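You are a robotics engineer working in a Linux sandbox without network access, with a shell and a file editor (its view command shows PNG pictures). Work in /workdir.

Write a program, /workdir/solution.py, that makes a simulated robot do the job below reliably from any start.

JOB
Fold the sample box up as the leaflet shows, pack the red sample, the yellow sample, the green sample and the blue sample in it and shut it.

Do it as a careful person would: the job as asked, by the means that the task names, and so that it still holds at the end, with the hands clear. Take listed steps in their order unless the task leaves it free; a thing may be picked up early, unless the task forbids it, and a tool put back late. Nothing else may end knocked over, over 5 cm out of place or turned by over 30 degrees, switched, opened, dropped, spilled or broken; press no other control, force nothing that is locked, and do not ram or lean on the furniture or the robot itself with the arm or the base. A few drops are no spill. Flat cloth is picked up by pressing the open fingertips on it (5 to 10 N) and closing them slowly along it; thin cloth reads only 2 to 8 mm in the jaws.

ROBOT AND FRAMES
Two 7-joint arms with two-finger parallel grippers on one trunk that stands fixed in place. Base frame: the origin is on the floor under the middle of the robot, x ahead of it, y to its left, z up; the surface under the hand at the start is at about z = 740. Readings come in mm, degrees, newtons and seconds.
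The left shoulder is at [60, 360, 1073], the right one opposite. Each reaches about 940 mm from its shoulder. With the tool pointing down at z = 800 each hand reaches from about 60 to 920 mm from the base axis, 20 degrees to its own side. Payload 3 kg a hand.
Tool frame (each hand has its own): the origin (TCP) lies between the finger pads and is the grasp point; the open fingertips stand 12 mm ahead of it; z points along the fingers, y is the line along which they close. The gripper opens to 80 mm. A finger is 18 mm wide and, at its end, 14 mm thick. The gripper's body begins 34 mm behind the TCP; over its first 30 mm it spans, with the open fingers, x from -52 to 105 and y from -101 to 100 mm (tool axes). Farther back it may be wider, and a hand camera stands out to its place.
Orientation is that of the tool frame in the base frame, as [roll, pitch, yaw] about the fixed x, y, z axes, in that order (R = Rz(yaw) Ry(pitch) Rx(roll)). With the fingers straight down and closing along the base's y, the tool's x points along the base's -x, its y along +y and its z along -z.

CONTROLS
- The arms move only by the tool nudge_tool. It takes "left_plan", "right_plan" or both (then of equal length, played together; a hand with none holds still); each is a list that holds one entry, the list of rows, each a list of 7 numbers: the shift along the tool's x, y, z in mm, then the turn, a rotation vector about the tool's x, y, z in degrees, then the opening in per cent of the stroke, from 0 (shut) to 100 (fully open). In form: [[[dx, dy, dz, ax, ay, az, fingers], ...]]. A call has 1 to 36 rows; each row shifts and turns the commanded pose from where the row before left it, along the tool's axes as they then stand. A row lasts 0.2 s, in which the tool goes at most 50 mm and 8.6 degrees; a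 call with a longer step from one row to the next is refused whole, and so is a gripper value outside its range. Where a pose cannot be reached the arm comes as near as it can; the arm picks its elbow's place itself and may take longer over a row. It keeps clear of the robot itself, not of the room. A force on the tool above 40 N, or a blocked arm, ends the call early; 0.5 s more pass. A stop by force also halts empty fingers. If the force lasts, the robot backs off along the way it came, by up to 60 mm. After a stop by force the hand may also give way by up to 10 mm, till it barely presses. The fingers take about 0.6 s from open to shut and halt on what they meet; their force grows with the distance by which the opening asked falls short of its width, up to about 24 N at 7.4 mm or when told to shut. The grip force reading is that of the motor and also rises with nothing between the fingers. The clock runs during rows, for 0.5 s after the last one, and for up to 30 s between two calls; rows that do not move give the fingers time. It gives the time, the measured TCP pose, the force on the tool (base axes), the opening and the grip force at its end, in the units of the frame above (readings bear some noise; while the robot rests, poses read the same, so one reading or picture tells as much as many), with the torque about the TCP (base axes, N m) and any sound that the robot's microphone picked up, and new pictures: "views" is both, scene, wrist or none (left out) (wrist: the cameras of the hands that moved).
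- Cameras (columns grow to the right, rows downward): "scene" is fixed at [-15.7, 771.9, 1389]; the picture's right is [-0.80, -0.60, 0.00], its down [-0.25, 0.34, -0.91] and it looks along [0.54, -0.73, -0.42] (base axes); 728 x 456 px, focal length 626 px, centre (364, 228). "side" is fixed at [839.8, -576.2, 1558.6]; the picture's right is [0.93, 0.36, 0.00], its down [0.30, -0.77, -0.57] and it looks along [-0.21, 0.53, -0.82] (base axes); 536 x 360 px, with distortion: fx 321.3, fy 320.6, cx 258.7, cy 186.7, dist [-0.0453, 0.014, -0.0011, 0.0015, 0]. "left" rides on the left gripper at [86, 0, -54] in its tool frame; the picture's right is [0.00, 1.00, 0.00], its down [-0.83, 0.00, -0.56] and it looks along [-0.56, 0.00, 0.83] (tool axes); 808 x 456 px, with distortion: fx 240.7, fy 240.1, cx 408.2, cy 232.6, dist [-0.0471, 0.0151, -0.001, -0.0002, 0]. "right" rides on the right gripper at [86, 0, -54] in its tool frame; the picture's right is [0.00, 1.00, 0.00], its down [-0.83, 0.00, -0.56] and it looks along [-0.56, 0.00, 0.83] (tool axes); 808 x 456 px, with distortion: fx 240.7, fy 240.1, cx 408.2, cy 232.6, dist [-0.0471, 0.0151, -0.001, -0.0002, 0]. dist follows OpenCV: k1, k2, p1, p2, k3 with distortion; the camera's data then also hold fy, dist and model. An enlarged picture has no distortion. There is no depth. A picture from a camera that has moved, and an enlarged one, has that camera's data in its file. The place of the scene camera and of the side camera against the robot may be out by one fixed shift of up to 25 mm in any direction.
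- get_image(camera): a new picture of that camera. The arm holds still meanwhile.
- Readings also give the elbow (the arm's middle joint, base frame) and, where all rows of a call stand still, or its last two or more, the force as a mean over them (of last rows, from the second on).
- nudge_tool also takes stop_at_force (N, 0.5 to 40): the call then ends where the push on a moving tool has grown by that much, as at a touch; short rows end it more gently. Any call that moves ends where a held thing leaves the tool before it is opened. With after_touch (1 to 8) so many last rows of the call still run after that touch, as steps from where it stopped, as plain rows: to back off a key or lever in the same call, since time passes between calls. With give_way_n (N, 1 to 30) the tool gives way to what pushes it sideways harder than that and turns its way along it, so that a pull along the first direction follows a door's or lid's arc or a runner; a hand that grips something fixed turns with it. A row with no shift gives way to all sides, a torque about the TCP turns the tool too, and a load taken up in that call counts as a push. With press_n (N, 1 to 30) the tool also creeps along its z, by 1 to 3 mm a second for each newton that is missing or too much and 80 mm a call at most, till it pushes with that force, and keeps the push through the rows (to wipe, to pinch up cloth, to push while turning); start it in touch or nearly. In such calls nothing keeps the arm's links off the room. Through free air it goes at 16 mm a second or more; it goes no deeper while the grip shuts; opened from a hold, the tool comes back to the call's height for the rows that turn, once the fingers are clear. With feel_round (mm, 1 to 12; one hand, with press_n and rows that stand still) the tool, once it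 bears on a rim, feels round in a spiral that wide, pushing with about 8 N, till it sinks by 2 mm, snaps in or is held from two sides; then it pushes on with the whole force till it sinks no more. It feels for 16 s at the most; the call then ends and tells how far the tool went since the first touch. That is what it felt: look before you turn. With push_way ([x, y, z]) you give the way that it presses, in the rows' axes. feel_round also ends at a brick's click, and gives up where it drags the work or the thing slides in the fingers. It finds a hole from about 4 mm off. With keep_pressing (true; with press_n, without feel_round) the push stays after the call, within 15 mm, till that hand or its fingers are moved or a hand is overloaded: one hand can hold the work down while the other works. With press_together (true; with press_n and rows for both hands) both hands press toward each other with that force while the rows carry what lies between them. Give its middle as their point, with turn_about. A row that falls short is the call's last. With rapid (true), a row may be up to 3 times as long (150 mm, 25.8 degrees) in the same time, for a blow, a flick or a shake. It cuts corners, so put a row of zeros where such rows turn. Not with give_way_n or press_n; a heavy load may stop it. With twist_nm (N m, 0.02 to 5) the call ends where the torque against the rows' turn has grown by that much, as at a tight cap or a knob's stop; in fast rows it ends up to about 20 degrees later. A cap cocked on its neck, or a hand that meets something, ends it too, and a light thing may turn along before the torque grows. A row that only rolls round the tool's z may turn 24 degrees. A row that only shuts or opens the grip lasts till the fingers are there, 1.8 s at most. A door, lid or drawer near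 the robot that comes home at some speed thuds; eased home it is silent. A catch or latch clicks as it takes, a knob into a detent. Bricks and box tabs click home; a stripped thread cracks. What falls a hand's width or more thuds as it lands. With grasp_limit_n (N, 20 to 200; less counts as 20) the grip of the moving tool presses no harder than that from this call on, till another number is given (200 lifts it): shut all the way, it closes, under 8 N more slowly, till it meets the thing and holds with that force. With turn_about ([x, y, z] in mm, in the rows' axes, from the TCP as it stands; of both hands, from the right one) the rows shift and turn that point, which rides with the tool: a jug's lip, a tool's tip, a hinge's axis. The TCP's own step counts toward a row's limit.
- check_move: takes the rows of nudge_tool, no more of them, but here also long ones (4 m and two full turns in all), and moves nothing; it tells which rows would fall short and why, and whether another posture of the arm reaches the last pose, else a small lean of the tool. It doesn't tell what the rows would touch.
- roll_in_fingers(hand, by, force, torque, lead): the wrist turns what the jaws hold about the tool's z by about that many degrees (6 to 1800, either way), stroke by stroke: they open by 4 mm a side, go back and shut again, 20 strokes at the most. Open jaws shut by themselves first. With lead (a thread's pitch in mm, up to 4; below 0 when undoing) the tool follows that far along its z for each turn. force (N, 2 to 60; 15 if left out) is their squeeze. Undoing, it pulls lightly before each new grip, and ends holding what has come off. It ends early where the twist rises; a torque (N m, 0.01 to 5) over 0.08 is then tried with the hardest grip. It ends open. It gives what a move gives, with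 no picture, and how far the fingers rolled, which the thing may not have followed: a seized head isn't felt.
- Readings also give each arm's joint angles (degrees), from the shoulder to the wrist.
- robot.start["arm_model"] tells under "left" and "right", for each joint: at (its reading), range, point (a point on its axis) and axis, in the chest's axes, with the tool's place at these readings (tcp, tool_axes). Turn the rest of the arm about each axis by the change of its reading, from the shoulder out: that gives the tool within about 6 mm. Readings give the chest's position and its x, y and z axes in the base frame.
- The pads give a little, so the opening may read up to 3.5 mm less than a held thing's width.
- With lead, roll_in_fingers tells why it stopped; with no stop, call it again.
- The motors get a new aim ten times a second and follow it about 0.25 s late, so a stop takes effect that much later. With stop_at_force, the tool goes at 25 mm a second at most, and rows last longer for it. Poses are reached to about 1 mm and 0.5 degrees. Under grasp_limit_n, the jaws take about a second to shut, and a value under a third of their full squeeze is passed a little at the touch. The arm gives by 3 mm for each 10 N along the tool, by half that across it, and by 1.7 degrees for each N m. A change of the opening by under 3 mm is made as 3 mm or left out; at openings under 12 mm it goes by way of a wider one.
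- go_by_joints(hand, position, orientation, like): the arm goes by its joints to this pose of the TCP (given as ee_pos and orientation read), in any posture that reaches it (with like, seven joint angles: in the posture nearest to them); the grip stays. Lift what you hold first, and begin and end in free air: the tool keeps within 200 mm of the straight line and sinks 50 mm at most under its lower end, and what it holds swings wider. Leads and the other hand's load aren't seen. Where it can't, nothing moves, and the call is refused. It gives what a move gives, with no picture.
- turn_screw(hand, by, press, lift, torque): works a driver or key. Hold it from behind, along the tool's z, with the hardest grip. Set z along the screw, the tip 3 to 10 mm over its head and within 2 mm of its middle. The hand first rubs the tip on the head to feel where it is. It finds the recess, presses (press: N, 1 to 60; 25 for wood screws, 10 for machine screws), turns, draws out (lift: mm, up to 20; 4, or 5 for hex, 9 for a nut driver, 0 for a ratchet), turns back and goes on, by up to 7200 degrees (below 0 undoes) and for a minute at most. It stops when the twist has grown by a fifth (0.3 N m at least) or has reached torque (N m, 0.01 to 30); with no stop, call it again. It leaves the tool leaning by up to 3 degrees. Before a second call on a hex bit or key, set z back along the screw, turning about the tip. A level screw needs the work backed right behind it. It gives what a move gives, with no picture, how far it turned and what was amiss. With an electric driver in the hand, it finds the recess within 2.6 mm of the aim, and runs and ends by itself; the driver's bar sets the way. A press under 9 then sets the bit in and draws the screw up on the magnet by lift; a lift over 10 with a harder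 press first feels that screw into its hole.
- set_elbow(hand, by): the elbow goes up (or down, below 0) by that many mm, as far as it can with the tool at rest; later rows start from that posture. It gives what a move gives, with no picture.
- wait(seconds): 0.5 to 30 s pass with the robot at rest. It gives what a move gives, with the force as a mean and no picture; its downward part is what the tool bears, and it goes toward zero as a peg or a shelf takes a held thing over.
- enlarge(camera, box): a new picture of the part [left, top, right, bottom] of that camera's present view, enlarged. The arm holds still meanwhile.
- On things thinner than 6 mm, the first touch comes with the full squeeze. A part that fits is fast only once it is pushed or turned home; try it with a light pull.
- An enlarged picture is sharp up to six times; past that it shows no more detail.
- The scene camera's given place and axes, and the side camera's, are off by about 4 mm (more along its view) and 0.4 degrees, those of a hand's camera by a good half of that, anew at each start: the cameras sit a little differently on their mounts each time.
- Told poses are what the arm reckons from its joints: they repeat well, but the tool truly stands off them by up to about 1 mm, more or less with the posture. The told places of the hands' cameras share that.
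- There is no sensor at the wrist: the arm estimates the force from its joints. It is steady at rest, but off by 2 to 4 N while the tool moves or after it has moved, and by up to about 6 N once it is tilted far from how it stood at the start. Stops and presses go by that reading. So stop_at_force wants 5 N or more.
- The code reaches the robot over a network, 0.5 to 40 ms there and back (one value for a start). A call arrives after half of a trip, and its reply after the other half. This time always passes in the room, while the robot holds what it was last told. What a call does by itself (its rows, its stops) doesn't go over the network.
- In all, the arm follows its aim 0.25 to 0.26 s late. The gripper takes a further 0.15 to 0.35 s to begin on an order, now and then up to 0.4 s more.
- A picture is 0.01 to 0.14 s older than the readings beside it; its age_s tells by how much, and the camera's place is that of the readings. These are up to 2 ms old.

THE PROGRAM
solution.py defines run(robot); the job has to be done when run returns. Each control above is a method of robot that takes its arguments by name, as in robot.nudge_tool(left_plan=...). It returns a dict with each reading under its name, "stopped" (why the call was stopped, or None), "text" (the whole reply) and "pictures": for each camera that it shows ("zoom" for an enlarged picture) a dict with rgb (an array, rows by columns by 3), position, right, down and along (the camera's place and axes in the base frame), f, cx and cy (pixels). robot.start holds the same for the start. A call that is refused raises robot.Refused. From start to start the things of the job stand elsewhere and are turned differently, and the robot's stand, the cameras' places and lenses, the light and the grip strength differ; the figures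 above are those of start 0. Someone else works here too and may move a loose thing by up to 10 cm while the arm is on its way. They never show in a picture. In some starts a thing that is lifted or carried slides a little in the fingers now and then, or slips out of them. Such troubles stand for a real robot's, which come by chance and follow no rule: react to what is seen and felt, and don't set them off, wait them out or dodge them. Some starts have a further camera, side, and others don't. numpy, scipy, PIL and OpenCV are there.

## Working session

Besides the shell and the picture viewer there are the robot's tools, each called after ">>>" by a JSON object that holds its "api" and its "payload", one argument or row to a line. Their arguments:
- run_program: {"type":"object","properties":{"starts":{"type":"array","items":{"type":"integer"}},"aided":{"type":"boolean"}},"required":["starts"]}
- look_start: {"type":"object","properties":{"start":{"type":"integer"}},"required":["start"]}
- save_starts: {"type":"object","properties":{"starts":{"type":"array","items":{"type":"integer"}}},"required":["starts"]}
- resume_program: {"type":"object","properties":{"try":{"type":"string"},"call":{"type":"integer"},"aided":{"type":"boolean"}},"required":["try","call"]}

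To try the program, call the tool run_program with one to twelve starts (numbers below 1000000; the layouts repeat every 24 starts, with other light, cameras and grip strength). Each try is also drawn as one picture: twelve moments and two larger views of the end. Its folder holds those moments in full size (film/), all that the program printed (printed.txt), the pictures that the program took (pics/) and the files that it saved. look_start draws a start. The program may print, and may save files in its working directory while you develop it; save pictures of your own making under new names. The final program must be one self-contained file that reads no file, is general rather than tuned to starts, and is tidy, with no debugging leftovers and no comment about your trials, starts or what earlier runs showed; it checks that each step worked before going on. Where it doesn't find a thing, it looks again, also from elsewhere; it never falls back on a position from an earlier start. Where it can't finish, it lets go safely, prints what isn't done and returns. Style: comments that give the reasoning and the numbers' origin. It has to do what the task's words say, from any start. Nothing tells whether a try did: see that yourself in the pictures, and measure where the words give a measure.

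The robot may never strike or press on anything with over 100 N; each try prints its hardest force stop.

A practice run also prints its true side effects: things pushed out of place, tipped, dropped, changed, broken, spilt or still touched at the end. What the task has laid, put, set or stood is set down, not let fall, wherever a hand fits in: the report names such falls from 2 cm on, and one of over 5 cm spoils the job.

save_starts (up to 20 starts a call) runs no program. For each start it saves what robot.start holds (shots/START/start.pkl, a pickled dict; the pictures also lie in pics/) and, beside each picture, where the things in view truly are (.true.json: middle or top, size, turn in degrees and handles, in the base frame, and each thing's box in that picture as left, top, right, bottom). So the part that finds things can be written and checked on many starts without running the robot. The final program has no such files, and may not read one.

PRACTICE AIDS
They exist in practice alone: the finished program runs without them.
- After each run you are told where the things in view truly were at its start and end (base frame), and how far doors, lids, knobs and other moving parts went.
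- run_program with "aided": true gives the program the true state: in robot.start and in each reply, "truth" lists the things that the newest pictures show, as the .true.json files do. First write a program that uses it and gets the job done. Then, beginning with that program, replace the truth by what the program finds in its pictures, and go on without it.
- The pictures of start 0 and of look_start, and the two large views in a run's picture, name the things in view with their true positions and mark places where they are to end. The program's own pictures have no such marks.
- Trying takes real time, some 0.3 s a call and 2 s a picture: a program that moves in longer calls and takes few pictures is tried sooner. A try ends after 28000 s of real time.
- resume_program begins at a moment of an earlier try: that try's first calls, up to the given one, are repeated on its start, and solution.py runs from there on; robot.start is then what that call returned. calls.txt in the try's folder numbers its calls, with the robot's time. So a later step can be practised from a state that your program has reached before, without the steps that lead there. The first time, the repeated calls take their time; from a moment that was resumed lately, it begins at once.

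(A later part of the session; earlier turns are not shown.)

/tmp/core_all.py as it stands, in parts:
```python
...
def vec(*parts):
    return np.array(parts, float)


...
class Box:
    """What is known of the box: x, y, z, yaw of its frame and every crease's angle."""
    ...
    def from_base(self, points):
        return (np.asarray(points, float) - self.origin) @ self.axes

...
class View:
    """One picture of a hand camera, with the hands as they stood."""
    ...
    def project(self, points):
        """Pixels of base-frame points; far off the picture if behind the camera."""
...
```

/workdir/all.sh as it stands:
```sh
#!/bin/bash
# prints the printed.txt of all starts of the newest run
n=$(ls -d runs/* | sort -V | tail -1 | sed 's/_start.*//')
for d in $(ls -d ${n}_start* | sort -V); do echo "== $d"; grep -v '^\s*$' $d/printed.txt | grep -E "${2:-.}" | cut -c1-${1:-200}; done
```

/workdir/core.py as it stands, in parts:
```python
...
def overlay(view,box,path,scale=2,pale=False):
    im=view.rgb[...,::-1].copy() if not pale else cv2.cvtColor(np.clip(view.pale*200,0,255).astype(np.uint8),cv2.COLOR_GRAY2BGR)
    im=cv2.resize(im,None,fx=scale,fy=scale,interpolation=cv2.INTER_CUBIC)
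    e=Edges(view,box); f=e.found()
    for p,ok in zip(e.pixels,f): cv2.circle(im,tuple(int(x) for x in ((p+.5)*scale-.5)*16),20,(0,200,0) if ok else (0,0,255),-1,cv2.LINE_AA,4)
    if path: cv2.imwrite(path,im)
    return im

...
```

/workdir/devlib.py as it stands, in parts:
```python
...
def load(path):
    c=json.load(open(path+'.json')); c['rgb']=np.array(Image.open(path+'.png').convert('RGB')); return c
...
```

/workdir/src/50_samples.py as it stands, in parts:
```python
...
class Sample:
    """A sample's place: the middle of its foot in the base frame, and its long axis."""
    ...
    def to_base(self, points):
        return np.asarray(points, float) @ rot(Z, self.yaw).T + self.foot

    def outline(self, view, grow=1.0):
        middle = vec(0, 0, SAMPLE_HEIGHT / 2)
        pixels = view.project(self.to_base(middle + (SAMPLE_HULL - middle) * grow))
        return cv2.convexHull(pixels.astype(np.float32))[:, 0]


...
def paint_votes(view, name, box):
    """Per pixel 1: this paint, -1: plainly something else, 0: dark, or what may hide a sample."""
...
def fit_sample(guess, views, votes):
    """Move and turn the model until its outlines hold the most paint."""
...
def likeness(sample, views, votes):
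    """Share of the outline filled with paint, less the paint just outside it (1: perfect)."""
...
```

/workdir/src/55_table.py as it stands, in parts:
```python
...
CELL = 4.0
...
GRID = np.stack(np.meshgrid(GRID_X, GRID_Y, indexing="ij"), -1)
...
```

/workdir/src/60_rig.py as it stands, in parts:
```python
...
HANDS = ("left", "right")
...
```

>>> {"api": "run_program", "payload": {
  "starts": [0,2,11],
  "aided": true
}}

```text
start 0: the program ran to its end; ended at 417 s after 217 calls; force stops 1, the hardest at 47 N; side effects: none; picture: runs/068_start0/film.png
truly, at the start (base frame, mm): sample box middle [660.0, -165.0, 741.0], turned 176.0 degrees; red sample middle [561.0, 61.0, 755.0], turned 115.0 degrees; sample box inside top [660.0, -167.0, 743.0], turned 176.0 degrees; yellow sample middle [805.0, 85.0, 755.0], turned 39.0 degrees; green sample middle [733.0, 71.0, 755.0], turned -105.0 degrees; blue sample middle [659.0, 139.0, 755.0], turned -146.0 degrees; sample box back wall middle [653.0, -260.0, 741.0], turned to -0.0 degrees (shut 90.0, open 0.0); sample box right back ear middle [540.0, -251.0, 741.0], turned to 0.0 degrees (shut 90.0, open 0.0); sample box lid middle [647.0, -348.0, 741.0], turned to 0.0 degrees (shut 90.0, open 0.0); sample box right lid wing middle [543.0, -344.0, 741.0], turned to 0.0 degrees (shut 90.0, open 0.0); sample box right side middle [546.0, -158.0, 741.0], turned to 0.0 degrees (shut 90.0, open 0.0); sample box left back ear middle [767.0, -267.0, 741.0], turned to 0.0 degrees (shut 90.0, open 0.0); sample box lid flap middle [641.0, -433.0, 741.0], turned to 0.0 degrees (shut 90.0, open 0.0); sample box left lid wing middle [751.0, -358.0, 741.0], turned to 0.0 degrees (shut 90.0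, open 0.0); sample box left side middle [774.0, -173.0, 741.0], turned to 0.0 degrees (shut 90.0, open 0.0); sample box front wall middle [667.0, -71.0, 741.0], turned to -0.0 degrees (shut 90.0, open 0.0)
truly, at the end (base frame, mm): sample box middle [614.0, -185.0, 742.0], turned -177.0 degrees; red sample middle [561.0, 61.0, 755.0], turned 115.0 degrees; sample box inside top [614.0, -187.0, 744.0], turned -177.0 degrees; yellow sample middle [805.0, 85.0, 755.0], turned 39.0 degrees; green sample middle [733.0, 71.0, 755.0], turned -105.0 degrees; blue sample middle [659.0, 139.0, 755.0], turned -146.0 degrees; sample box left front ear middle [717.0, -86.0, 762.0], turned to -24.1 degrees (shut 90.0, open 0.0); sample box left side middle [711.0, -180.0, 764.0], turned to 75.3 degrees (shut 90.0, open 0.0); sample box left back ear middle [690.0, -254.0, 770.0], turned to 81.3 degrees (shut 90.0, open 0.0); sample box front wall middle [609.0, -91.0, 742.0], turned to -1.8 degrees (shut 90.0, open 0.0); sample box wall top middle [608.0, -65.0, 742.0], turned to 0.7 degrees (shut 90.0, open 0.0); sample box inner wall middle [606.0, -40.0, 742.0], turned to 0.7 degrees (shut 90.0, open 0.0); sample box right front ear middle [544.0, -117.0, 768.0], turned to 81.6 degrees (shut 90.0, open 0.0); sample box back wall middle [619.0, -279.0, 741.0], turned to 0.5 degrees (shut 90.0, open 0.0); sample box right side middle [520.0, -190.0, 765.0], turned to 83.6 degrees (shut 90.0, open 0.0); sample box right back ear middle [549.0, -261.0, 767.0], turned to 81.2 degrees (shut 90.0, open 0.0)
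truly, parts that move: sample box back wall turns from 90 (shut) to 0 (open) degrees: -0 at the start, -0.1 to 0.5 on the way, 0.5 at the end; sample box right back ear turns from 90 (shut) to 0 (open) degrees: 0 at the start, -27.9 to 149.4 on the way, 81.2 at the end; sample box lid turns from 90 (shut) to 0 (open) degrees: 0 at the start, 0 to 0.1 on the way, -0 at the end; sample box right lid wing turns from 90 (shut) to 0 (open) degrees: 0 at the start, 0 to 0 on the way, 0 at the end; sample box right side turns from 90 (shut) to 0 (open) degrees: 0 at the start, -0.2 to 146.6 on the way, 83.6 at the end; sample box left back ear turns from 90 (shut) to 0 (open) degrees: 0 at the start, -63.6 to 150 on the way, 81.3 at the end; sample box lid flap turns from 90 (shut) to 0 (open) degrees: 0 at the start, 0 to 0 on the way, 0 at the end; sample box left lid wing turns from 90 (shut) to 0 (open) degrees: 0 at the start, 0 to 0 on the way, 0 at the end

start 2: the program ran to its end; ended at 80 s after 44 calls; force stops 0; side effects: sample yellow is still touched; picture: runs/068_start2/film.png
truly, at the start (base frame, mm): sample box middle [629.0, -302.0, 741.0], turned -164.0 degrees; red sample middle [556.0, 10.0, 755.0], turned -87.0 degrees; sample box inside top [630.0, -304.0, 743.0], turned -164.0 degrees; yellow sample middle [594.0, -89.0, 755.0], turned 4.0 degrees; green sample middle [769.0, -119.0, 755.0], turned 101.0 degrees; blue sample middle [848.0, -84.0, 755.0], turned 35.0 degrees; sample box right side middle [520.0, -334.0, 741.0], turned to 0.0 degrees (shut 90.0, open 0.0); sample box right back ear middle [546.0, -424.0, 741.0], turned to 0.0 degrees (shut 90.0, open 0.0); sample box right front ear middle [493.0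, -241.0, 741.0], turned to -0.0 degrees (shut 90.0, open 0.0); piston needle middle [397.0, 110.0, 772.0], turned 90.0 degrees; sample box right lid wing middle [581.0, -510.0, 741.0], turned to 0.0 degrees (shut 90.0, open 0.0); sample box back wall middle [656.0, -393.0, 741.0], turned to -0.0 degrees (shut 90.0, open 0.0); piston needle middle [397.0, 160.0, 772.0], turned 90.0 degrees; sample box inner wall middle [589.0, -162.0, 741.0], turned to 0.0 degrees (shut 90.0, open 0.0); sample box front wall middle [603.0, -211.0, 741.0], turned to -0.0 degrees (shut 90.0, open 0.0); sample box lid middle [680.0, -478.0, 741.0], turned to -0.0 degrees (shut 90.0, open 0.0)
truly, at the end (base frame, mm): sample box middle [629.0, -302.0, 742.0], turned -164.0 degrees; red sample middle [556.0, 10.0, 755.0], turned -87.0 degrees; sample box inside top [630.0, -304.0, 743.0], turned -164.0 degrees; yellow sample middle [676.0, -35.0, 796.0], turned 150.0 degrees; green sample middle [769.0, -119.0, 755.0], turned 101.0 degrees; blue sample middle [848.0, -84.0, 755.0], turned 35.0 degrees; sample box left front ear middle [712.0, -177.0, 742.0], turned to 0.0 degrees (shut 90.0, open 0.0); sample box inner wall middle [589.0, -162.0, 742.0], turned to -0.0 degrees (shut 90.0, open 0.0); sample box wall top middle [596.0, -187.0, 742.0], turned to -0.0 degrees (shut 90.0, open 0.0); sample box front wall middle [603.0, -211.0, 742.0], turned to 0.0 degrees (shut 90.0, open 0.0); sample box left side middle [739.0, -270.0, 742.0], turned to 0.0 degrees (shut 90.0, open 0.0); sample box right front ear middle [493.0, -241.0, 742.0], turned to 0.0 degrees (shut 90.0, open 0.0); sample box right back ear middle [546.0, -424.0, 742.0], turned to 0.0 degrees (shut 90.0, open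 0.0); piston needle middle [397.0, 110.0, 772.0], turned 90.0 degrees; sample box right lid wing middle [581.0, -510.0, 742.0], turned to 0.0 degrees (shut 90.0, open 0.0); sample box right side middle [519.0, -334.0, 742.0], turned to 0.0 degrees (shut 90.0, open 0.0)
truly, parts that move: sample box right side turns from 90 (shut) to 0 (open) degrees: 0 at the start, 0 to 0 on the way, 0 at the end; sample box right back ear turns from 90 (shut) to 0 (open) degrees: 0 at the start, 0 to 0 on the way, 0 at the end; sample box right front ear turns from 90 (shut) to 0 (open) degrees: -0 at the start, -0 to -0 on the way, 0 at the end; sample box right lid wing turns from 90 (shut) to 0 (open) degrees: 0 at the start, 0 to 0 on the way, 0 at the end; sample box back wall turns from 90 (shut) to 0 (open) degrees: -0 at the start, -0 to -0 on the way, -0 at the end; sample box inner wall turns from 90 (shut) to 0 (open) degrees: 0 at the start, 0 to 0 on the way, -0 at the end; sample box front wall turns from 90 (shut) to 0 (open) degrees: -0 at the start, -0 to -0 on the way, 0 at the end; sample box lid turns from 90 (shut) to 0 (open) degrees: -0 at the start, -0 to -0 on the way, 0 at the end

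start 11: the program ran to its end; ended at 70 s after 43 calls; force stops 0; side effects: sample yellow is still touched; picture: runs/068_start11/film.png
truly, at the start (base frame, mm): sample box middle [699.0, -31.0, 741.0], turned 165.0 degrees; red sample middle [600.0, 188.0, 755.0], turned -114.0 degrees; sample box inside top [698.0, -33.0, 743.0], turned 165.0 degrees; yellow sample middle [681.0, 185.0, 755.0], turned -86.0 degrees; green sample middle [916.0, 159.0, 755.0], turned 11.0 degrees; blue sample middle [762.0, 209.0, 755.0], turned -173.0 degrees; piston needle middle [447.0, 360.0, 772.0], turned 90.0 degrees; piston needle middle [447.0, 310.0, 772.0], turned 90.0 degrees; sample box lid middle [653.0, -209.0, 741.0], turned to -0.0 degrees (shut 90.0, open 0.0); piston needle middle [447.0, 410.0, 772.0], turned 90.0 degrees; sample box back wall middle [675.0, -123.0, 741.0], turned to -0.0 degrees (shut 90.0, open 0.0); sample box right lid wing middle [551.0, -186.0, 741.0], turned to 0.0 degrees (shut 90.0, open 0.0); sample box lid flap middle [632.0, -291.0, 741.0], turned to 0.0 degrees (shut 90.0, open 0.0); valve spring middle [399.0, 360.0, 760.0], turned 90.0 degrees; sample box right back ear middle [565.0, -94.0, 741.0], turned to 0.0 degrees (shut 90.0, open 0.0); valve spring middle [399.0, 310.0, 760.0], turned 90.0 degrees
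truly, at the end (base frame, mm): sample box middle [699.0, -31.0, 742.0], turned 166.0 degrees; red sample middle [600.0, 188.0, 755.0], turned -114.0 degrees; sample box inside top [699.0, -33.0, 743.0], turned 166.0 degrees; yellow sample middle [681.0, 176.0, 796.0], turned -180.0 degrees; green sample middle [916.0, 159.0, 755.0], turned 11.0 degrees; blue sample middle [762.0, 209.0, 755.0], turned -173.0 degrees; sample box inner wall middle [735.0, 110.0, 742.0], turned to -0.0 degrees (shut 90.0, open 0.0); sample box wall top middle [729.0, 85.0, 742.0], turned to -0.0 degrees (shut 90.0, open 0.0); sample box right front ear middle [613.0, 91.0, 742.0], turned to 0.0 degrees (shut 90.0, open 0.0); sample box front wall middle [723.0, 60.0, 742.0], turned to 0.0 degrees (shut 90.0, open 0.0); sample box right side middle [588.0, -3.0, 742.0], turned to 0.0 degrees (shut 90.0, open 0.0); sample box left front ear middle [834.0, 34.0, 742.0], turned to 0.0 degrees (shut 90.0, open 0.0); piston needle middle [447.0, 310.0, 772.0], turned 90.0 degrees; sample box left side middle [810.0, -60.0, 742.0], turned to 0.0 degrees (shut 90.0, open 0.0); sample box right back ear middle [565.0, -94.0, 742.0], turned to 0.0 degrees (shut 90.0, open 0.0); piston needle middle [447.0, 360.0, 772.0], turned 90.0 degrees
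truly, parts that move: sample box lid turns from 90 (shut) to 0 (open) degrees: -0 at the start, -0 to -0 on the way, -0 at the end; sample box back wall turns from 90 (shut) to 0 (open) degrees: -0 at the start, -0 to -0 on the way, 0 at the end; sample box right lid wing turns from 90 (shut) to 0 (open) degrees: 0 at the start, 0 to 0 on the way, 0 at the end; sample box lid flap turns from 90 (shut) to 0 (open) degrees: 0 at the start, 0 to 0 on the way, 0 at the end; sample box right back ear turns from 90 (shut) to 0 (open) degrees: 0 at the start, 0 to 0 on the way, 0 at the end; sample box right front ear turns from 90 (shut) to 0 (open) degrees: -0 at the start, -0 to -0 on the way, 0 at the end; sample box right side turns from 90 (shut) to 0 (open) degrees: 0 at the start, 0 to 0 on the way, 0 at the end; sample box inner wall turns from 90 (shut) to 0 (open) degrees: 0 at the start, 0 to 0 on the way, -0 at the end
```

```bash
cd /workdir; ./all.sh 220 | grep -v "look1 ok"
```

```text
== runs/068_start0
>> #0 survey t=0 real=0
#25 see red d(-1.0,1.1,-1) tilt0 0s
#25 see yellow d(-1.8,-0.6,1) tilt0 0s
#25 see green d(-1.2,0.7,-5) tilt0 0s
#25 see blue d(-1.3,0.4,0) tilt0 0s
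   edge504 ends -576 132
>> #25 clear_the_way t=41 real=40
>> #25 slide_blank t=41 real=40
#40 look2 ok 689/690 0s d(-2.0,0.3,-0.1) 
>> #48 raise_side[1] t=81 real=76
#76 look2 ok 618/698 1s d(-1.3,1.4,0.4) FS90/91 FFE-13/-31 FBE-13/-31
>> #76 raise_side[-1] t=141 real=151
#89 look1 NONE 29/82 2s d(-10.6,-3.0,-3.7) NS30/4 FFE-13/-31 FBE-13/-31
#104 look2 ok 608/710 1s d(-1.2,0.8,-0.4) NS11/4 NFE-6/1 FFE-13/-31 NBE-11/0 FBE-13/-31
>> #104 raise_side[-1] t=205 real=222
#117 look1 NONE 32/103 2s d(-7.4,0.1,-1.0) NS30/43 FFE-13/-31 NBE-7/0 FBE-13/-31
#132 look2 ok 491/579 1s d(-1.1,0.4,0.0) NS86/86 FFE-13/-31 FBE-14/-31
>> #132 turn_ear[-1, -1] t=269 real=299
   hand gap 10 at 144
#155 look2 ok 491/580 1s d(-1.9,0.6,-0.0) FFE-14/-31 NBE82/81 FBE-14/-31
>> #155 turn_ear[1, -1] t=310 real=345
   hand gap 9 at 167
#178 look2 ok 516/560 1s d(-0.8,0.5,0.0) FFE-14/-31 FBE82/81
>> #178 turn_ear[-1, 1] t=350 real=386
   hand gap -8 at 190
#201 look2 ok 519/567 1s d(-0.9,1.2,0.0) NFE82/82 FFE-14/-31
>> #201 turn_ear[1, 1] t=392 real=432
  #212 TXT ['stopped in row 5 (right hand): the force on the tool passed its limit at 47 N (the readings are from after the stop); the commanded pose is now the measured one']
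turning an ear in: stopped in row 5 (right hand): the force on the tool passed its limit at 47 N (the readings are from after the stop); the commanded pose is now the measured one
  #216 TXT ['left hand out of reach, approached as far as the arm can: row 3 (row 3: the arm would meet the other arm; short by 8.0 mm and 0.0 degrees)']
Stopped at: the left hand cannot reach its place. Not done: folding the tray, folding the lid, packing the samples, shutting the lid.
  #217 TXT ['left hand out of reach, approached as far as the arm can: row 1 (row 1: the arm would meet the other arm; short by 10.0 mm and 0.0 degrees)']
   let_go(job.rig)
    ~~~~~~^^^^^^^^^
  File "solution.py", line 1303, in let_go
    rig.rise(hand, max(150, rig.at(hand)[2] + 20), step=15)
    ~~~~~~~~^^^^^^^^^^^^^^^^^^^^^^^^^^^^^^^^^^^^^^^^^^^^^^^
  File "solution.py", line 902, in rise
    self.shift(hand, max(0.0, height - self.aimed(hand)[0][2]) * Z, **options)
    ~~~~~~~~~~^^^^^^^^^^^^^^^^^^^^^^^^^^^^^^^^^^^^^^^^^^^^^^^^^^^^^^^^^^^^^^^^
  File "solution.py", line 895, in shift
    return self.go(hand, (self.aimed(hand)[0] + by, None, None), **options)
           ~~~~~~~^^^^^^^^^^^^^^^^^^^^^^^^^^^^^^^^^^^^^^^^^^^^^^^^^^^^^^^^^
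  File "solution.py", line 892, in go
    return self.go_both({hand: waypoints}, **options)
           ~~~~~~~~~~~~^^^^^^^^^^^^^^^^^^^^^^^^^^^^^^
  File "solution.py", line 869, in go_both
    raise Trouble(f"the {hand} hand cannot reach its place")
<run_path>.Trouble: the left hand cannot reach its place
END 217 NS84 FS75 NFE82 FFE-24 NBE81 FBE81 FW-2 WT1 IW1 |614,-185,1 y3 t0 real=456
== runs/068_start2
>> #0 survey t=0 real=0
#25 see red d(3.2,-2.7,-1) tilt0 0s
#25 see yellow d(2.6,-2.6,-0) tilt0 0s
#25 see green d(2.4,-2.2,5) tilt0 0s
#25 see blue NONE
#29 see blue d(0.8,-5.6,-4) tilt0 0s
   edge504 ends -680 32
>> #29 clear_the_way t=53 real=50
   left cost0 askew0 open50 (597,-92)->(679,-38,150)
#36 see yellow d(3.0,-2.8,0) tilt0 0s
#38 see yellow d(2.6,-2.8,-0) tilt0 0s
           ~~~~~~~~~^^^^^
  File "solution.py", line 1925, in get_ready
    clear_the_way(job)
    ~~~~~~~~~~~~~^^^^^
  File "solution.py", line 2037, in w
    try: return f(*a,**k)
                ~^^^^^^^^
  File "solution.py", line 1888, in clear_the_way
    carry(job, name, plan)
    ~~~~~^^^^^^^^^^^^^^^^^
  File "solution.py", line 2089, in carry
    r=_carry(job,name,plan); T=Dev.T.get(name+' sample')
  File "solution.py", line 1846, in carry
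    rig.go(hand, rig.local(placed[0] + 16 * Z, None), step=10, carrying=True)
                 ~~~~~~~~~^^^^^^^^^^^^^^^^^^^^^^^^^^
  File "solution.py", line 816, in local
    return self.box.from_base(position), self.box.axes.T @ axes, opening
                                         ~~~~~~~~~~~~~~~~^~~~~~
ValueError: matmul: Input operand 1 does not have enough dimensions (has 0, gufunc core with signature (n?,k),(k,m?)->(n?,m?) requires 1)
END 43  |629,-302,1 y16 t0 real=76
== runs/068_start11
>> #0 survey t=0 real=0
#25 see red d(1.2,-0.2,1) tilt0 0s
#25 see yellow d(0.4,-0.6,0) tilt0 0s
#25 see green NONE
#29 see green d(-2.3,1.1,-5) tilt0 0s
#29 see blue d(2.3,-0.0,2) tilt0 0s
   edge552 ends -480 232
>> #29 clear_the_way t=50 real=49
   left cost0 askew0 open38 (681,184)->(682,177,0)
#36 see yellow d(-0.3,-0.2,0) tilt0 0s
#38 see yellow d(-0.1,1.2,-1) tilt0 0s
           ~~~~~~~~~^^^^^
  File "solution.py", line 1925, in get_ready
    clear_the_way(job)
    ~~~~~~~~~~~~~^^^^^
  File "solution.py", line 2037, in w
    try: return f(*a,**k)
                ~^^^^^^^^
  File "solution.py", line 1888, in clear_the_way
    carry(job, name, plan)
    ~~~~~^^^^^^^^^^^^^^^^^
  File "solution.py", line 2089, in carry
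    r=_carry(job,name,plan); T=Dev.T.get(name+' sample')
  File "solution.py", line 1846, in carry
    rig.go(hand, rig.local(placed[0] + 16 * Z, None), step=10, carrying=True)
                 ~~~~~~~~~^^^^^^^^^^^^^^^^^^^^^^^^^^
  File "solution.py", line 816, in local
    return self.box.from_base(position), self.box.axes.T @ axes, opening
                                         ~~~~~~~~~~~~~~~~^~~~~~
ValueError: matmul: Input operand 1 does not have enough dimensions (has 0, gufunc core with signature (n?,k),(k,m?)->(n?,m?) requires 1)
END 42  |699,-31,1 y-14 t0 real=65
```

```bash
cd /workdir; cat >> core.py <<'E'

def load_run(name):
    return pickle.load(open(glob.glob(f'/workdir/runs/{name}*/data.pkl')[0],'rb'))
def unpack(d):
    rgb=cv2.imdecode(d['png'],1); a=d['told_axes']
    pic=dict(rgb=rgb,position=d['told_eye'],right=a[:,0],down=a[:,1],along=a[:,2],f=d['focal'][0],fy=d['focal'][1],cx=d['centre'][0],cy=d['centre'][1],dist=d['dist'])
    return View(pic,d['mount'].copy(),*d['handposes'])
def map_picture(heights,samples={},zoom=2):
    im=cv2.applyColorMap(np.clip(heights*.85,0,255).astype(np.uint8),cv2.COLORMAP_TURBO); im[heights==0]=255
    im=cv2.resize(im,None,fx=zoom,fy=zoom,interpolation=0)
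    for k,s in samples.items():
        s=s if isinstance(s,Sample) else Sample(*s)
        q=((s.to_base([(-36,-12,0),(36,-12,0),(36,12,0),(-36,12,0)])[:,:2]-GRID[0,0])/CELL*zoom)[:,::-1].round().astype(np.int32)
        cv2.fillConvexPoly(im,q,dict(red=(0,0,255),yellow=(0,200,200),green=(0,160,0),blue=(255,0,0))[k])
    return im[::-1,::-1].copy()
E
python3 - <<'E'
from core import *
D=load_run('068_start0'); L=[l for l in D['looks'] if l['n']==89][0]
v=unpack(L['views'][0]); a=overlay(v,Box(L['truth']),None,1)
rows=[]
for s in ('2','11'):
    t=load_run('068_start'+s)['extra']['table']
    rows.append(np.hstack([unpack(x).rgb[...,::-1] for x in t['views']]))
ms=[cv2.resize(map_picture(load_run('068_start'+s)['extra']['table']['heights'],load_run('068_start'+s)['extra']['table']['samples']),(808,456)) for s in ('2','11')]
cv2.imwrite('v/a.png',np.vstack(rows+[np.hstack(ms)])); cv2.imwrite('v/b.png',a)
E
```

```text
(no output)
```

View /workdir/v/a.png

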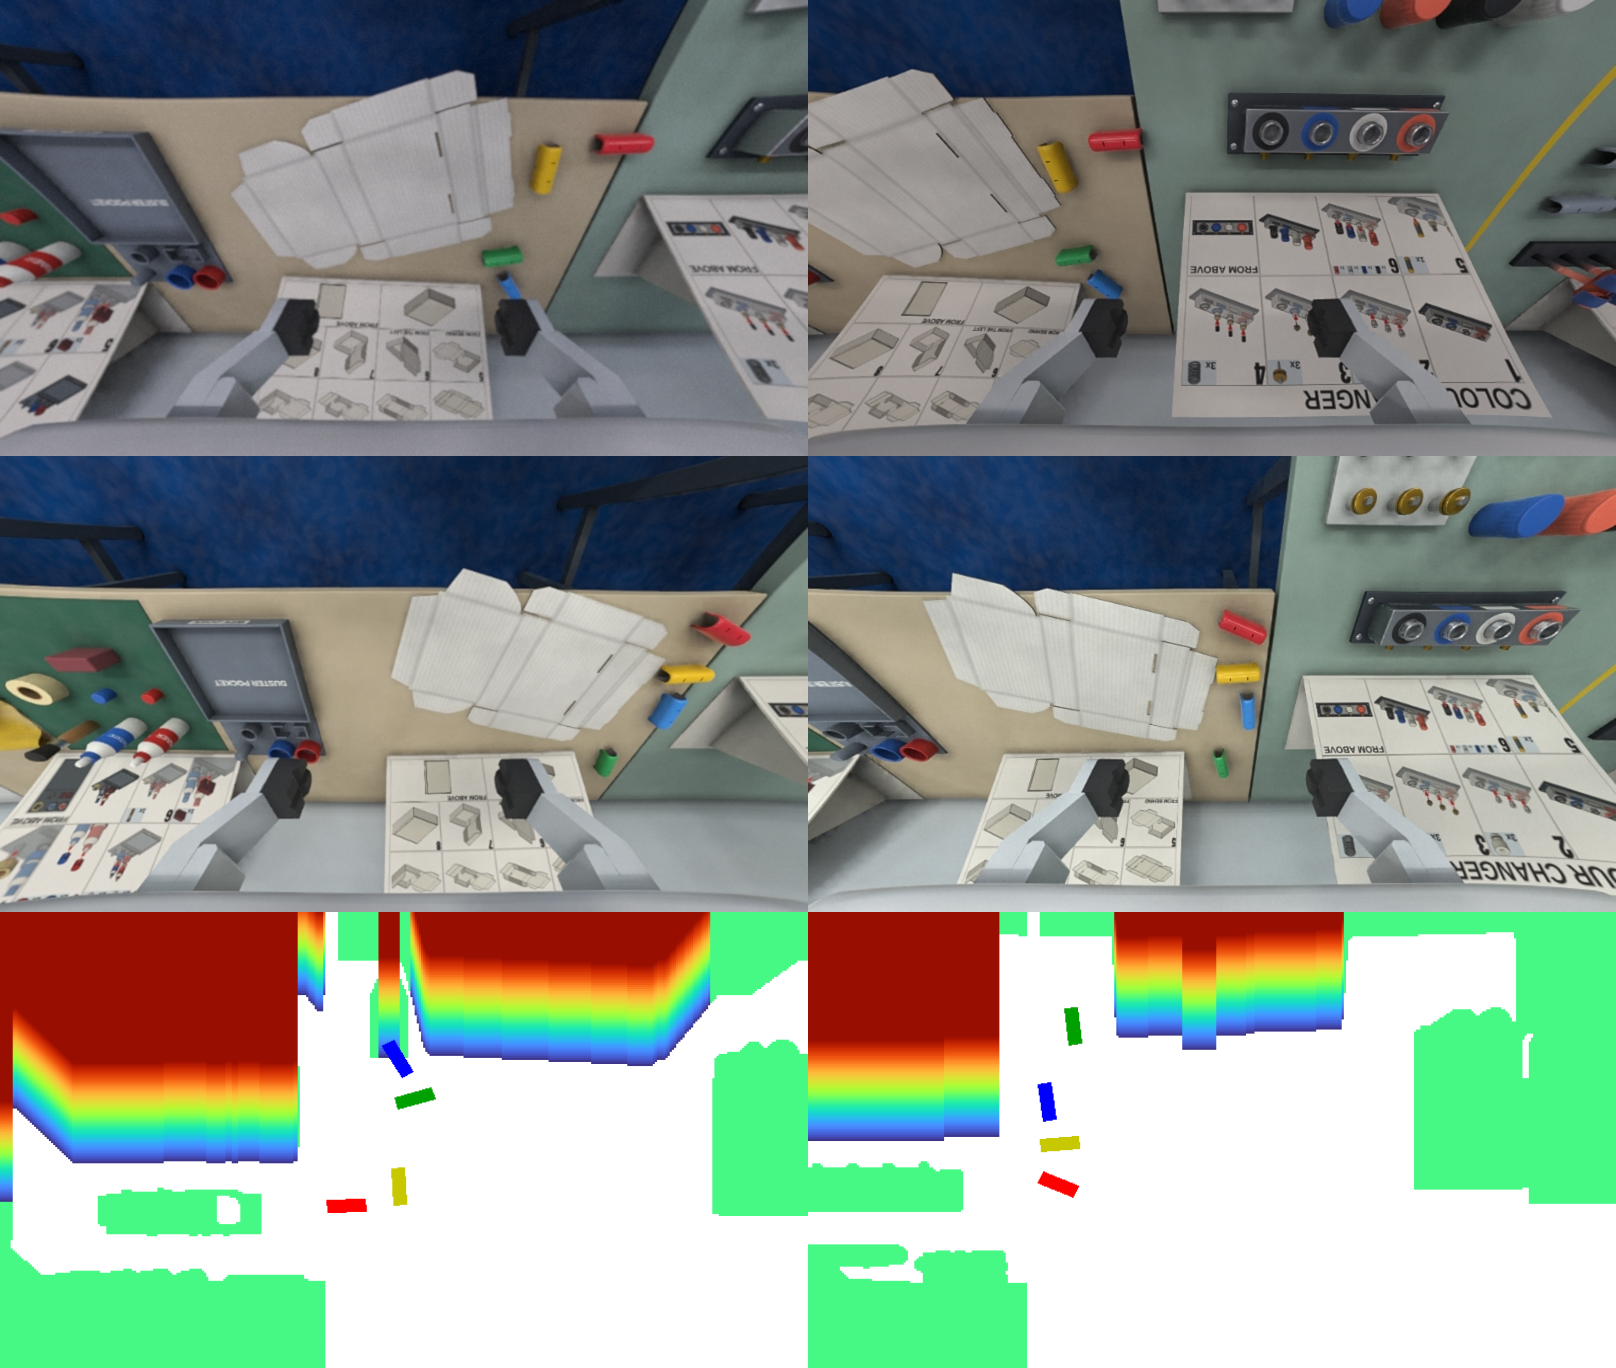

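View /workdir/v/b.png

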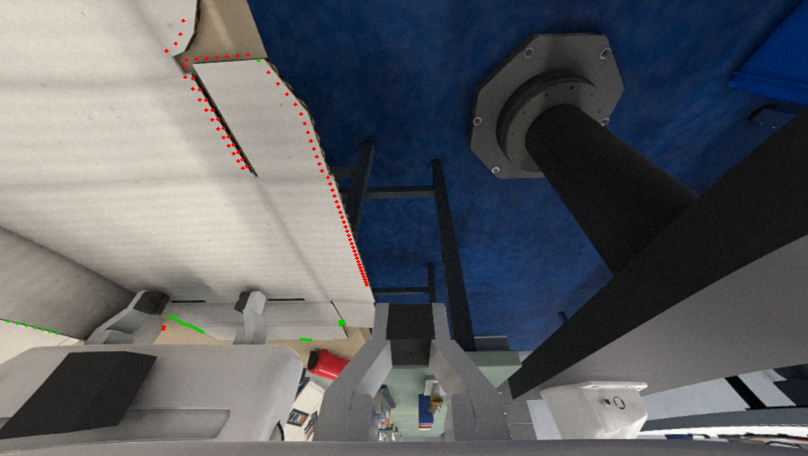

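```bash
cd /workdir; cat > calls.py <<'E'
import sys; from core import *
D=load_run(sys.argv[1]); a,b=int(sys.argv[2]),int(sys.argv[3]); hs=[h for h in HANDS if len(sys.argv)<5 or h[0] in sys.argv[4]]
for n,name,r,_ in D['extra']['calls']:
    if a<=n<=b:
        L=[l for l in D['looks'] if l['n']<=n and l['fit']][-1]; box=Box(L['fit']); f=lambda v:','.join(f'{x:.0f}' for x in v)
        print(n,name[:5],*[f"{h[0]}({f(box.from_base(r[h+'_ee_pos']))}) F({f(vec(*r[h+'_ft_force'])@box.axes)}) w{r[h+'_width']:.0f}" for h in hs],(r['stopped'] or '')[:60])
E
python3 calls.py 068_start0 55 96; python3 calls.py 068_start0 112 124; python3 - <<'E'
from core import *
D=load_run('068_start0')
for l in D['looks']:
    T=l['truth']; print(l['n'],round(T['x']),round(T['y']),round(T['yaw']),end=' | ')
E
```

```text
56 nudge l(-18,51,16) F(-6,6,19) w80 r(155,-50,26) F(0,-0,-2) w0 
57 nudge l(-18,51,16) F(-5,4,17) w80 r(155,-50,14) F(-3,-1,4) w0 
58 nudge l(-18,51,16) F(-5,4,18) w80 r(149,-52,14) F(11,-2,0) w0 
59 nudge l(-19,51,16) F(-6,4,18) w80 r(111,-51,53) F(4,-4,2) w0 
60 nudge l(-19,51,16) F(-5,3,17) w80 r(160,-49,78) F(0,0,-1) w0 
62 nudge l(-17,52,16) F(-5,3,17) w80 r(161,-49,40) F(-1,-1,-1) w0 
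63 nudge l(-17,52,16) F(-5,4,18) w80 r(163,-50,29) F(0,-2,-0) w0 
64 nudge l(-17,51,16) F(-5,3,17) w80 r(86,-50,43) F(6,-2,-1) w0 
65 nudge l(-17,51,16) F(-4,2,16) w80 r(77,-50,34) F(4,-2,15) w0 
66 wait l(-17,51,16) F(-4,2,16) w80 r(74,-50,29) F(2,-2,7) w0 
67 nudge l(-17,51,16) F(-4,2,17) w80 r(130,-50,50) F(0,-0,-1) w0 
68 nudge l(-17,51,16) F(-5,3,17) w80 r(129,-50,66) F(-0,-0,-1) w0 
69 nudge l(-17,51,16) F(-4,3,17) w80 r(130,-160,96) F(-1,-1,-2) w0 
70 nudge l(-17,53,110) F(0,1,-1) w80 r(130,-160,95) F(-1,-2,-2) w0 
71 nudge l(-17,54,150) F(0,1,-3) w80 r(130,-160,95) F(-1,-1,-2) w0 
72 nudge l(-85,328,261) F(-0,-0,-0) w80 r(130,-160,95) F(0,-1,-2) w0 
73 nudge l(-84,328,261) F(-0,1,0) w80 r(-20,-50,191) F(2,-2,-2) w80 
75 nudge l(-85,328,261) F(-1,1,0) w80 r(-20,-50,191) F(2,-2,-1) w80 
77 nudge l(-85,328,261) F(-0,1,0) w80 r(-161,-51,110) F(-2,-3,-1) w0 
78 nudge l(22,52,110) F(-1,1,-2) w80 r(-161,-51,110) F(-2,-3,-2) w0 
80 nudge l(22,52,33) F(0,1,1) w80 r(-161,-50,110) F(-2,-3,-2) w0 
81 nudge l(22,52,18) F(0,1,-1) w80 r(-161,-50,110) F(-2,-3,-2) w0 
82 nudge l(23,51,16) F(-5,4,16) w80 r(-161,-50,111) F(-2,-3,-2) w0 
84 nudge l(23,52,16) F(-5,4,17) w80 r(-156,-51,27) F(-1,-1,-2) w0 
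85 nudge l(23,52,16) F(-4,4,16) w80 r(-156,-51,12) F(0,-2,-2) w0 
86 nudge l(25,53,16) F(4,2,13) w80 r(-142,-51,11) F(-10,-4,1) w0 
87 nudge l(26,54,16) F(5,4,16) w79 r(-35,-51,52) F(1,-2,-3) w0 
88 nudge l(26,54,16) F(4,4,15) w79 r(-162,-50,80) F(0,-1,-2) w0 
90 nudge l(26,54,16) F(3,4,15) w79 r(-162,-50,44) F(1,-2,-0) w0 
91 nudge l(26,54,16) F(5,3,14) w79 r(-163,-50,28) F(2,-2,-1) w0 
92 nudge l(26,54,16) F(4,3,15) w79 r(-85,-50,42) F(-2,-2,-1) w0 
93 nudge l(26,54,16) F(4,3,14) w79 r(-72,-50,23) F(-0,-0,-2) w0 
94 wait l(26,54,16) F(4,3,15) w79 r(-72,-50,23) F(-0,-0,-2) w0 
95 nudge l(26,54,16) F(4,3,14) w79 r(-130,-51,49) F(1,-1,-1) w0 
96 nudge l(26,53,16) F(4,2,14) w79 r(-130,-50,64) F(-1,-1,-2) w0 
112 nudge l(22,50,16) F(-5,4,20) w80 r(-155,-49,26) F(1,-2,-0) w0 
113 nudge l(22,50,16) F(-5,4,21) w80 r(-156,-51,11) F(2,-1,0) w0 
114 nudge l(26,51,16) F(3,3,18) w80 r(-142,-53,10) F(-9,-6,2) w0 
115 nudge l(26,52,16) F(4,3,17) w79 r(-97,-51,52) F(-3,-1,2) w0 
116 nudge l(26,51,16) F(4,3,18) w79 r(-162,-51,79) F(1,-1,-0) w0 
118 nudge l(26,51,16) F(4,3,18) w79 r(-162,-50,43) F(-0,-0,-0) w0 
119 nudge l(26,51,16) F(3,3,18) w79 r(-163,-51,28) F(0,-1,0) w0 
120 nudge l(26,51,16) F(4,2,17) w79 r(-84,-50,45) F(-1,-0,3) w0 
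121 nudge l(26,51,16) F(4,2,17) w79 r(-71,-51,32) F(-4,-0,16) w0 
122 wait l(26,51,16) F(4,2,17) w79 r(-71,-51,31) F(-2,-1,12) w0 
123 nudge l(26,51,16) F(3,3,18) w79 r(-130,-51,50) F(1,-0,-2) w0 
124 nudge l(26,51,16) F(3,2,17) w79 r(-130,-51,65) F(0,0,-1) w0 
13 660 -165 -4 | 29 660 -165 -4 | 40 601 -185 -1 | 44 601 -185 -1 | 51 601 -185 -1 | 55 601 -186 -1 | 61 600 -187 -2 | 76 600 -187 -2 | 79 600 -187 -2 | 83 601 -187 -2 | 89 610 -184 2 | 104 608 -184 2 | 107 608 -184 2 | 111 609 -185 2 | 117 615 -184 3 | 132 613 -184 3 | 135 613 -184 3 | 141 614 -184 3 | 155 614 -184 3 | 158 614 -184 3 | 164 614 -184 3 | 178 613 -184 3 | 181 613 -184 3 | 187 614 -185 3 | 201 613 -185 3 | 204 613 -185 3 | 210 613 -185 3 | 
```

```bash
cd /workdir; python3 - <<'E'
from core import *
for s,k in (('11','green'),('2','blue')):
    D=load_run('068_start'+s); e=[x for x in D['extra']['sees'] if x['name']==k][0]
    V=[unpack(v) for v in e['views']]; box=Box(e['box']); T=e['truth']; S=Sample((*T['centre'][:2],box['z']),T['yaw'])
    votes=[paint_votes(v,k,box) for v in V]; f=fit_sample(S,V,votes)
    print(s,box['z'],f.foot-S.foot,likeness(f,V,votes),[likeness(f,[a],[b]) for a,b in zip(V,votes)],[v.mount for v in V])
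    ims=[]
    for v,w in zip(V,votes):
        c=v.project(S.foot).astype(int); sl=np.s_[c[1]-30:c[1]+30,c[0]-40:c[0]+40]
        a=cv2.resize(v.rgb[sl][...,::-1],None,fx=5,fy=5,interpolation=0); b=cv2.resize(cv2.cvtColor(((w[sl]+1)*120).astype(np.uint8),8),None,fx=5,fy=5,interpolation=0)
        cv2.polylines(b,[((f.outline(v)-c+[40.5,30.5])*5).astype(np.int32)],True,(0,0,255)); ims+=[a,b]
    cv2.imwrite(f'v/{k}.png',np.hstack(ims))
cv2.imwrite('v/a.png',np.vstack([cv2.imread('v/green.png'),cv2.imread('v/blue.png')]))
E
```

```text
11 740.3 [ 1.07 -1.32  0.  ] 0.4434263757921872 [np.float64(0.49772983990684383), np.float64(0.36240836459545955)] [array([2.4 , 0.75, 1.75, 0.13, 0.13, 0.06, 0.  , 0.  ]), array([-0.07, -1.46, -1.12, -0.16,  0.02,  0.02,  0.81,  0.74])]
2 740.5 [ 6.16 -3.41  0.  ] 0.0 [0.0, 0.0] [array([ 0.9 ,  1.04, -2.7 ,  0.07,  0.06,  0.03,  0.  ,  0.  ]), array([ 0.12,  0.91,  0.65, -0.14, -0.04, -0.03,  2.48, -3.33])]
```

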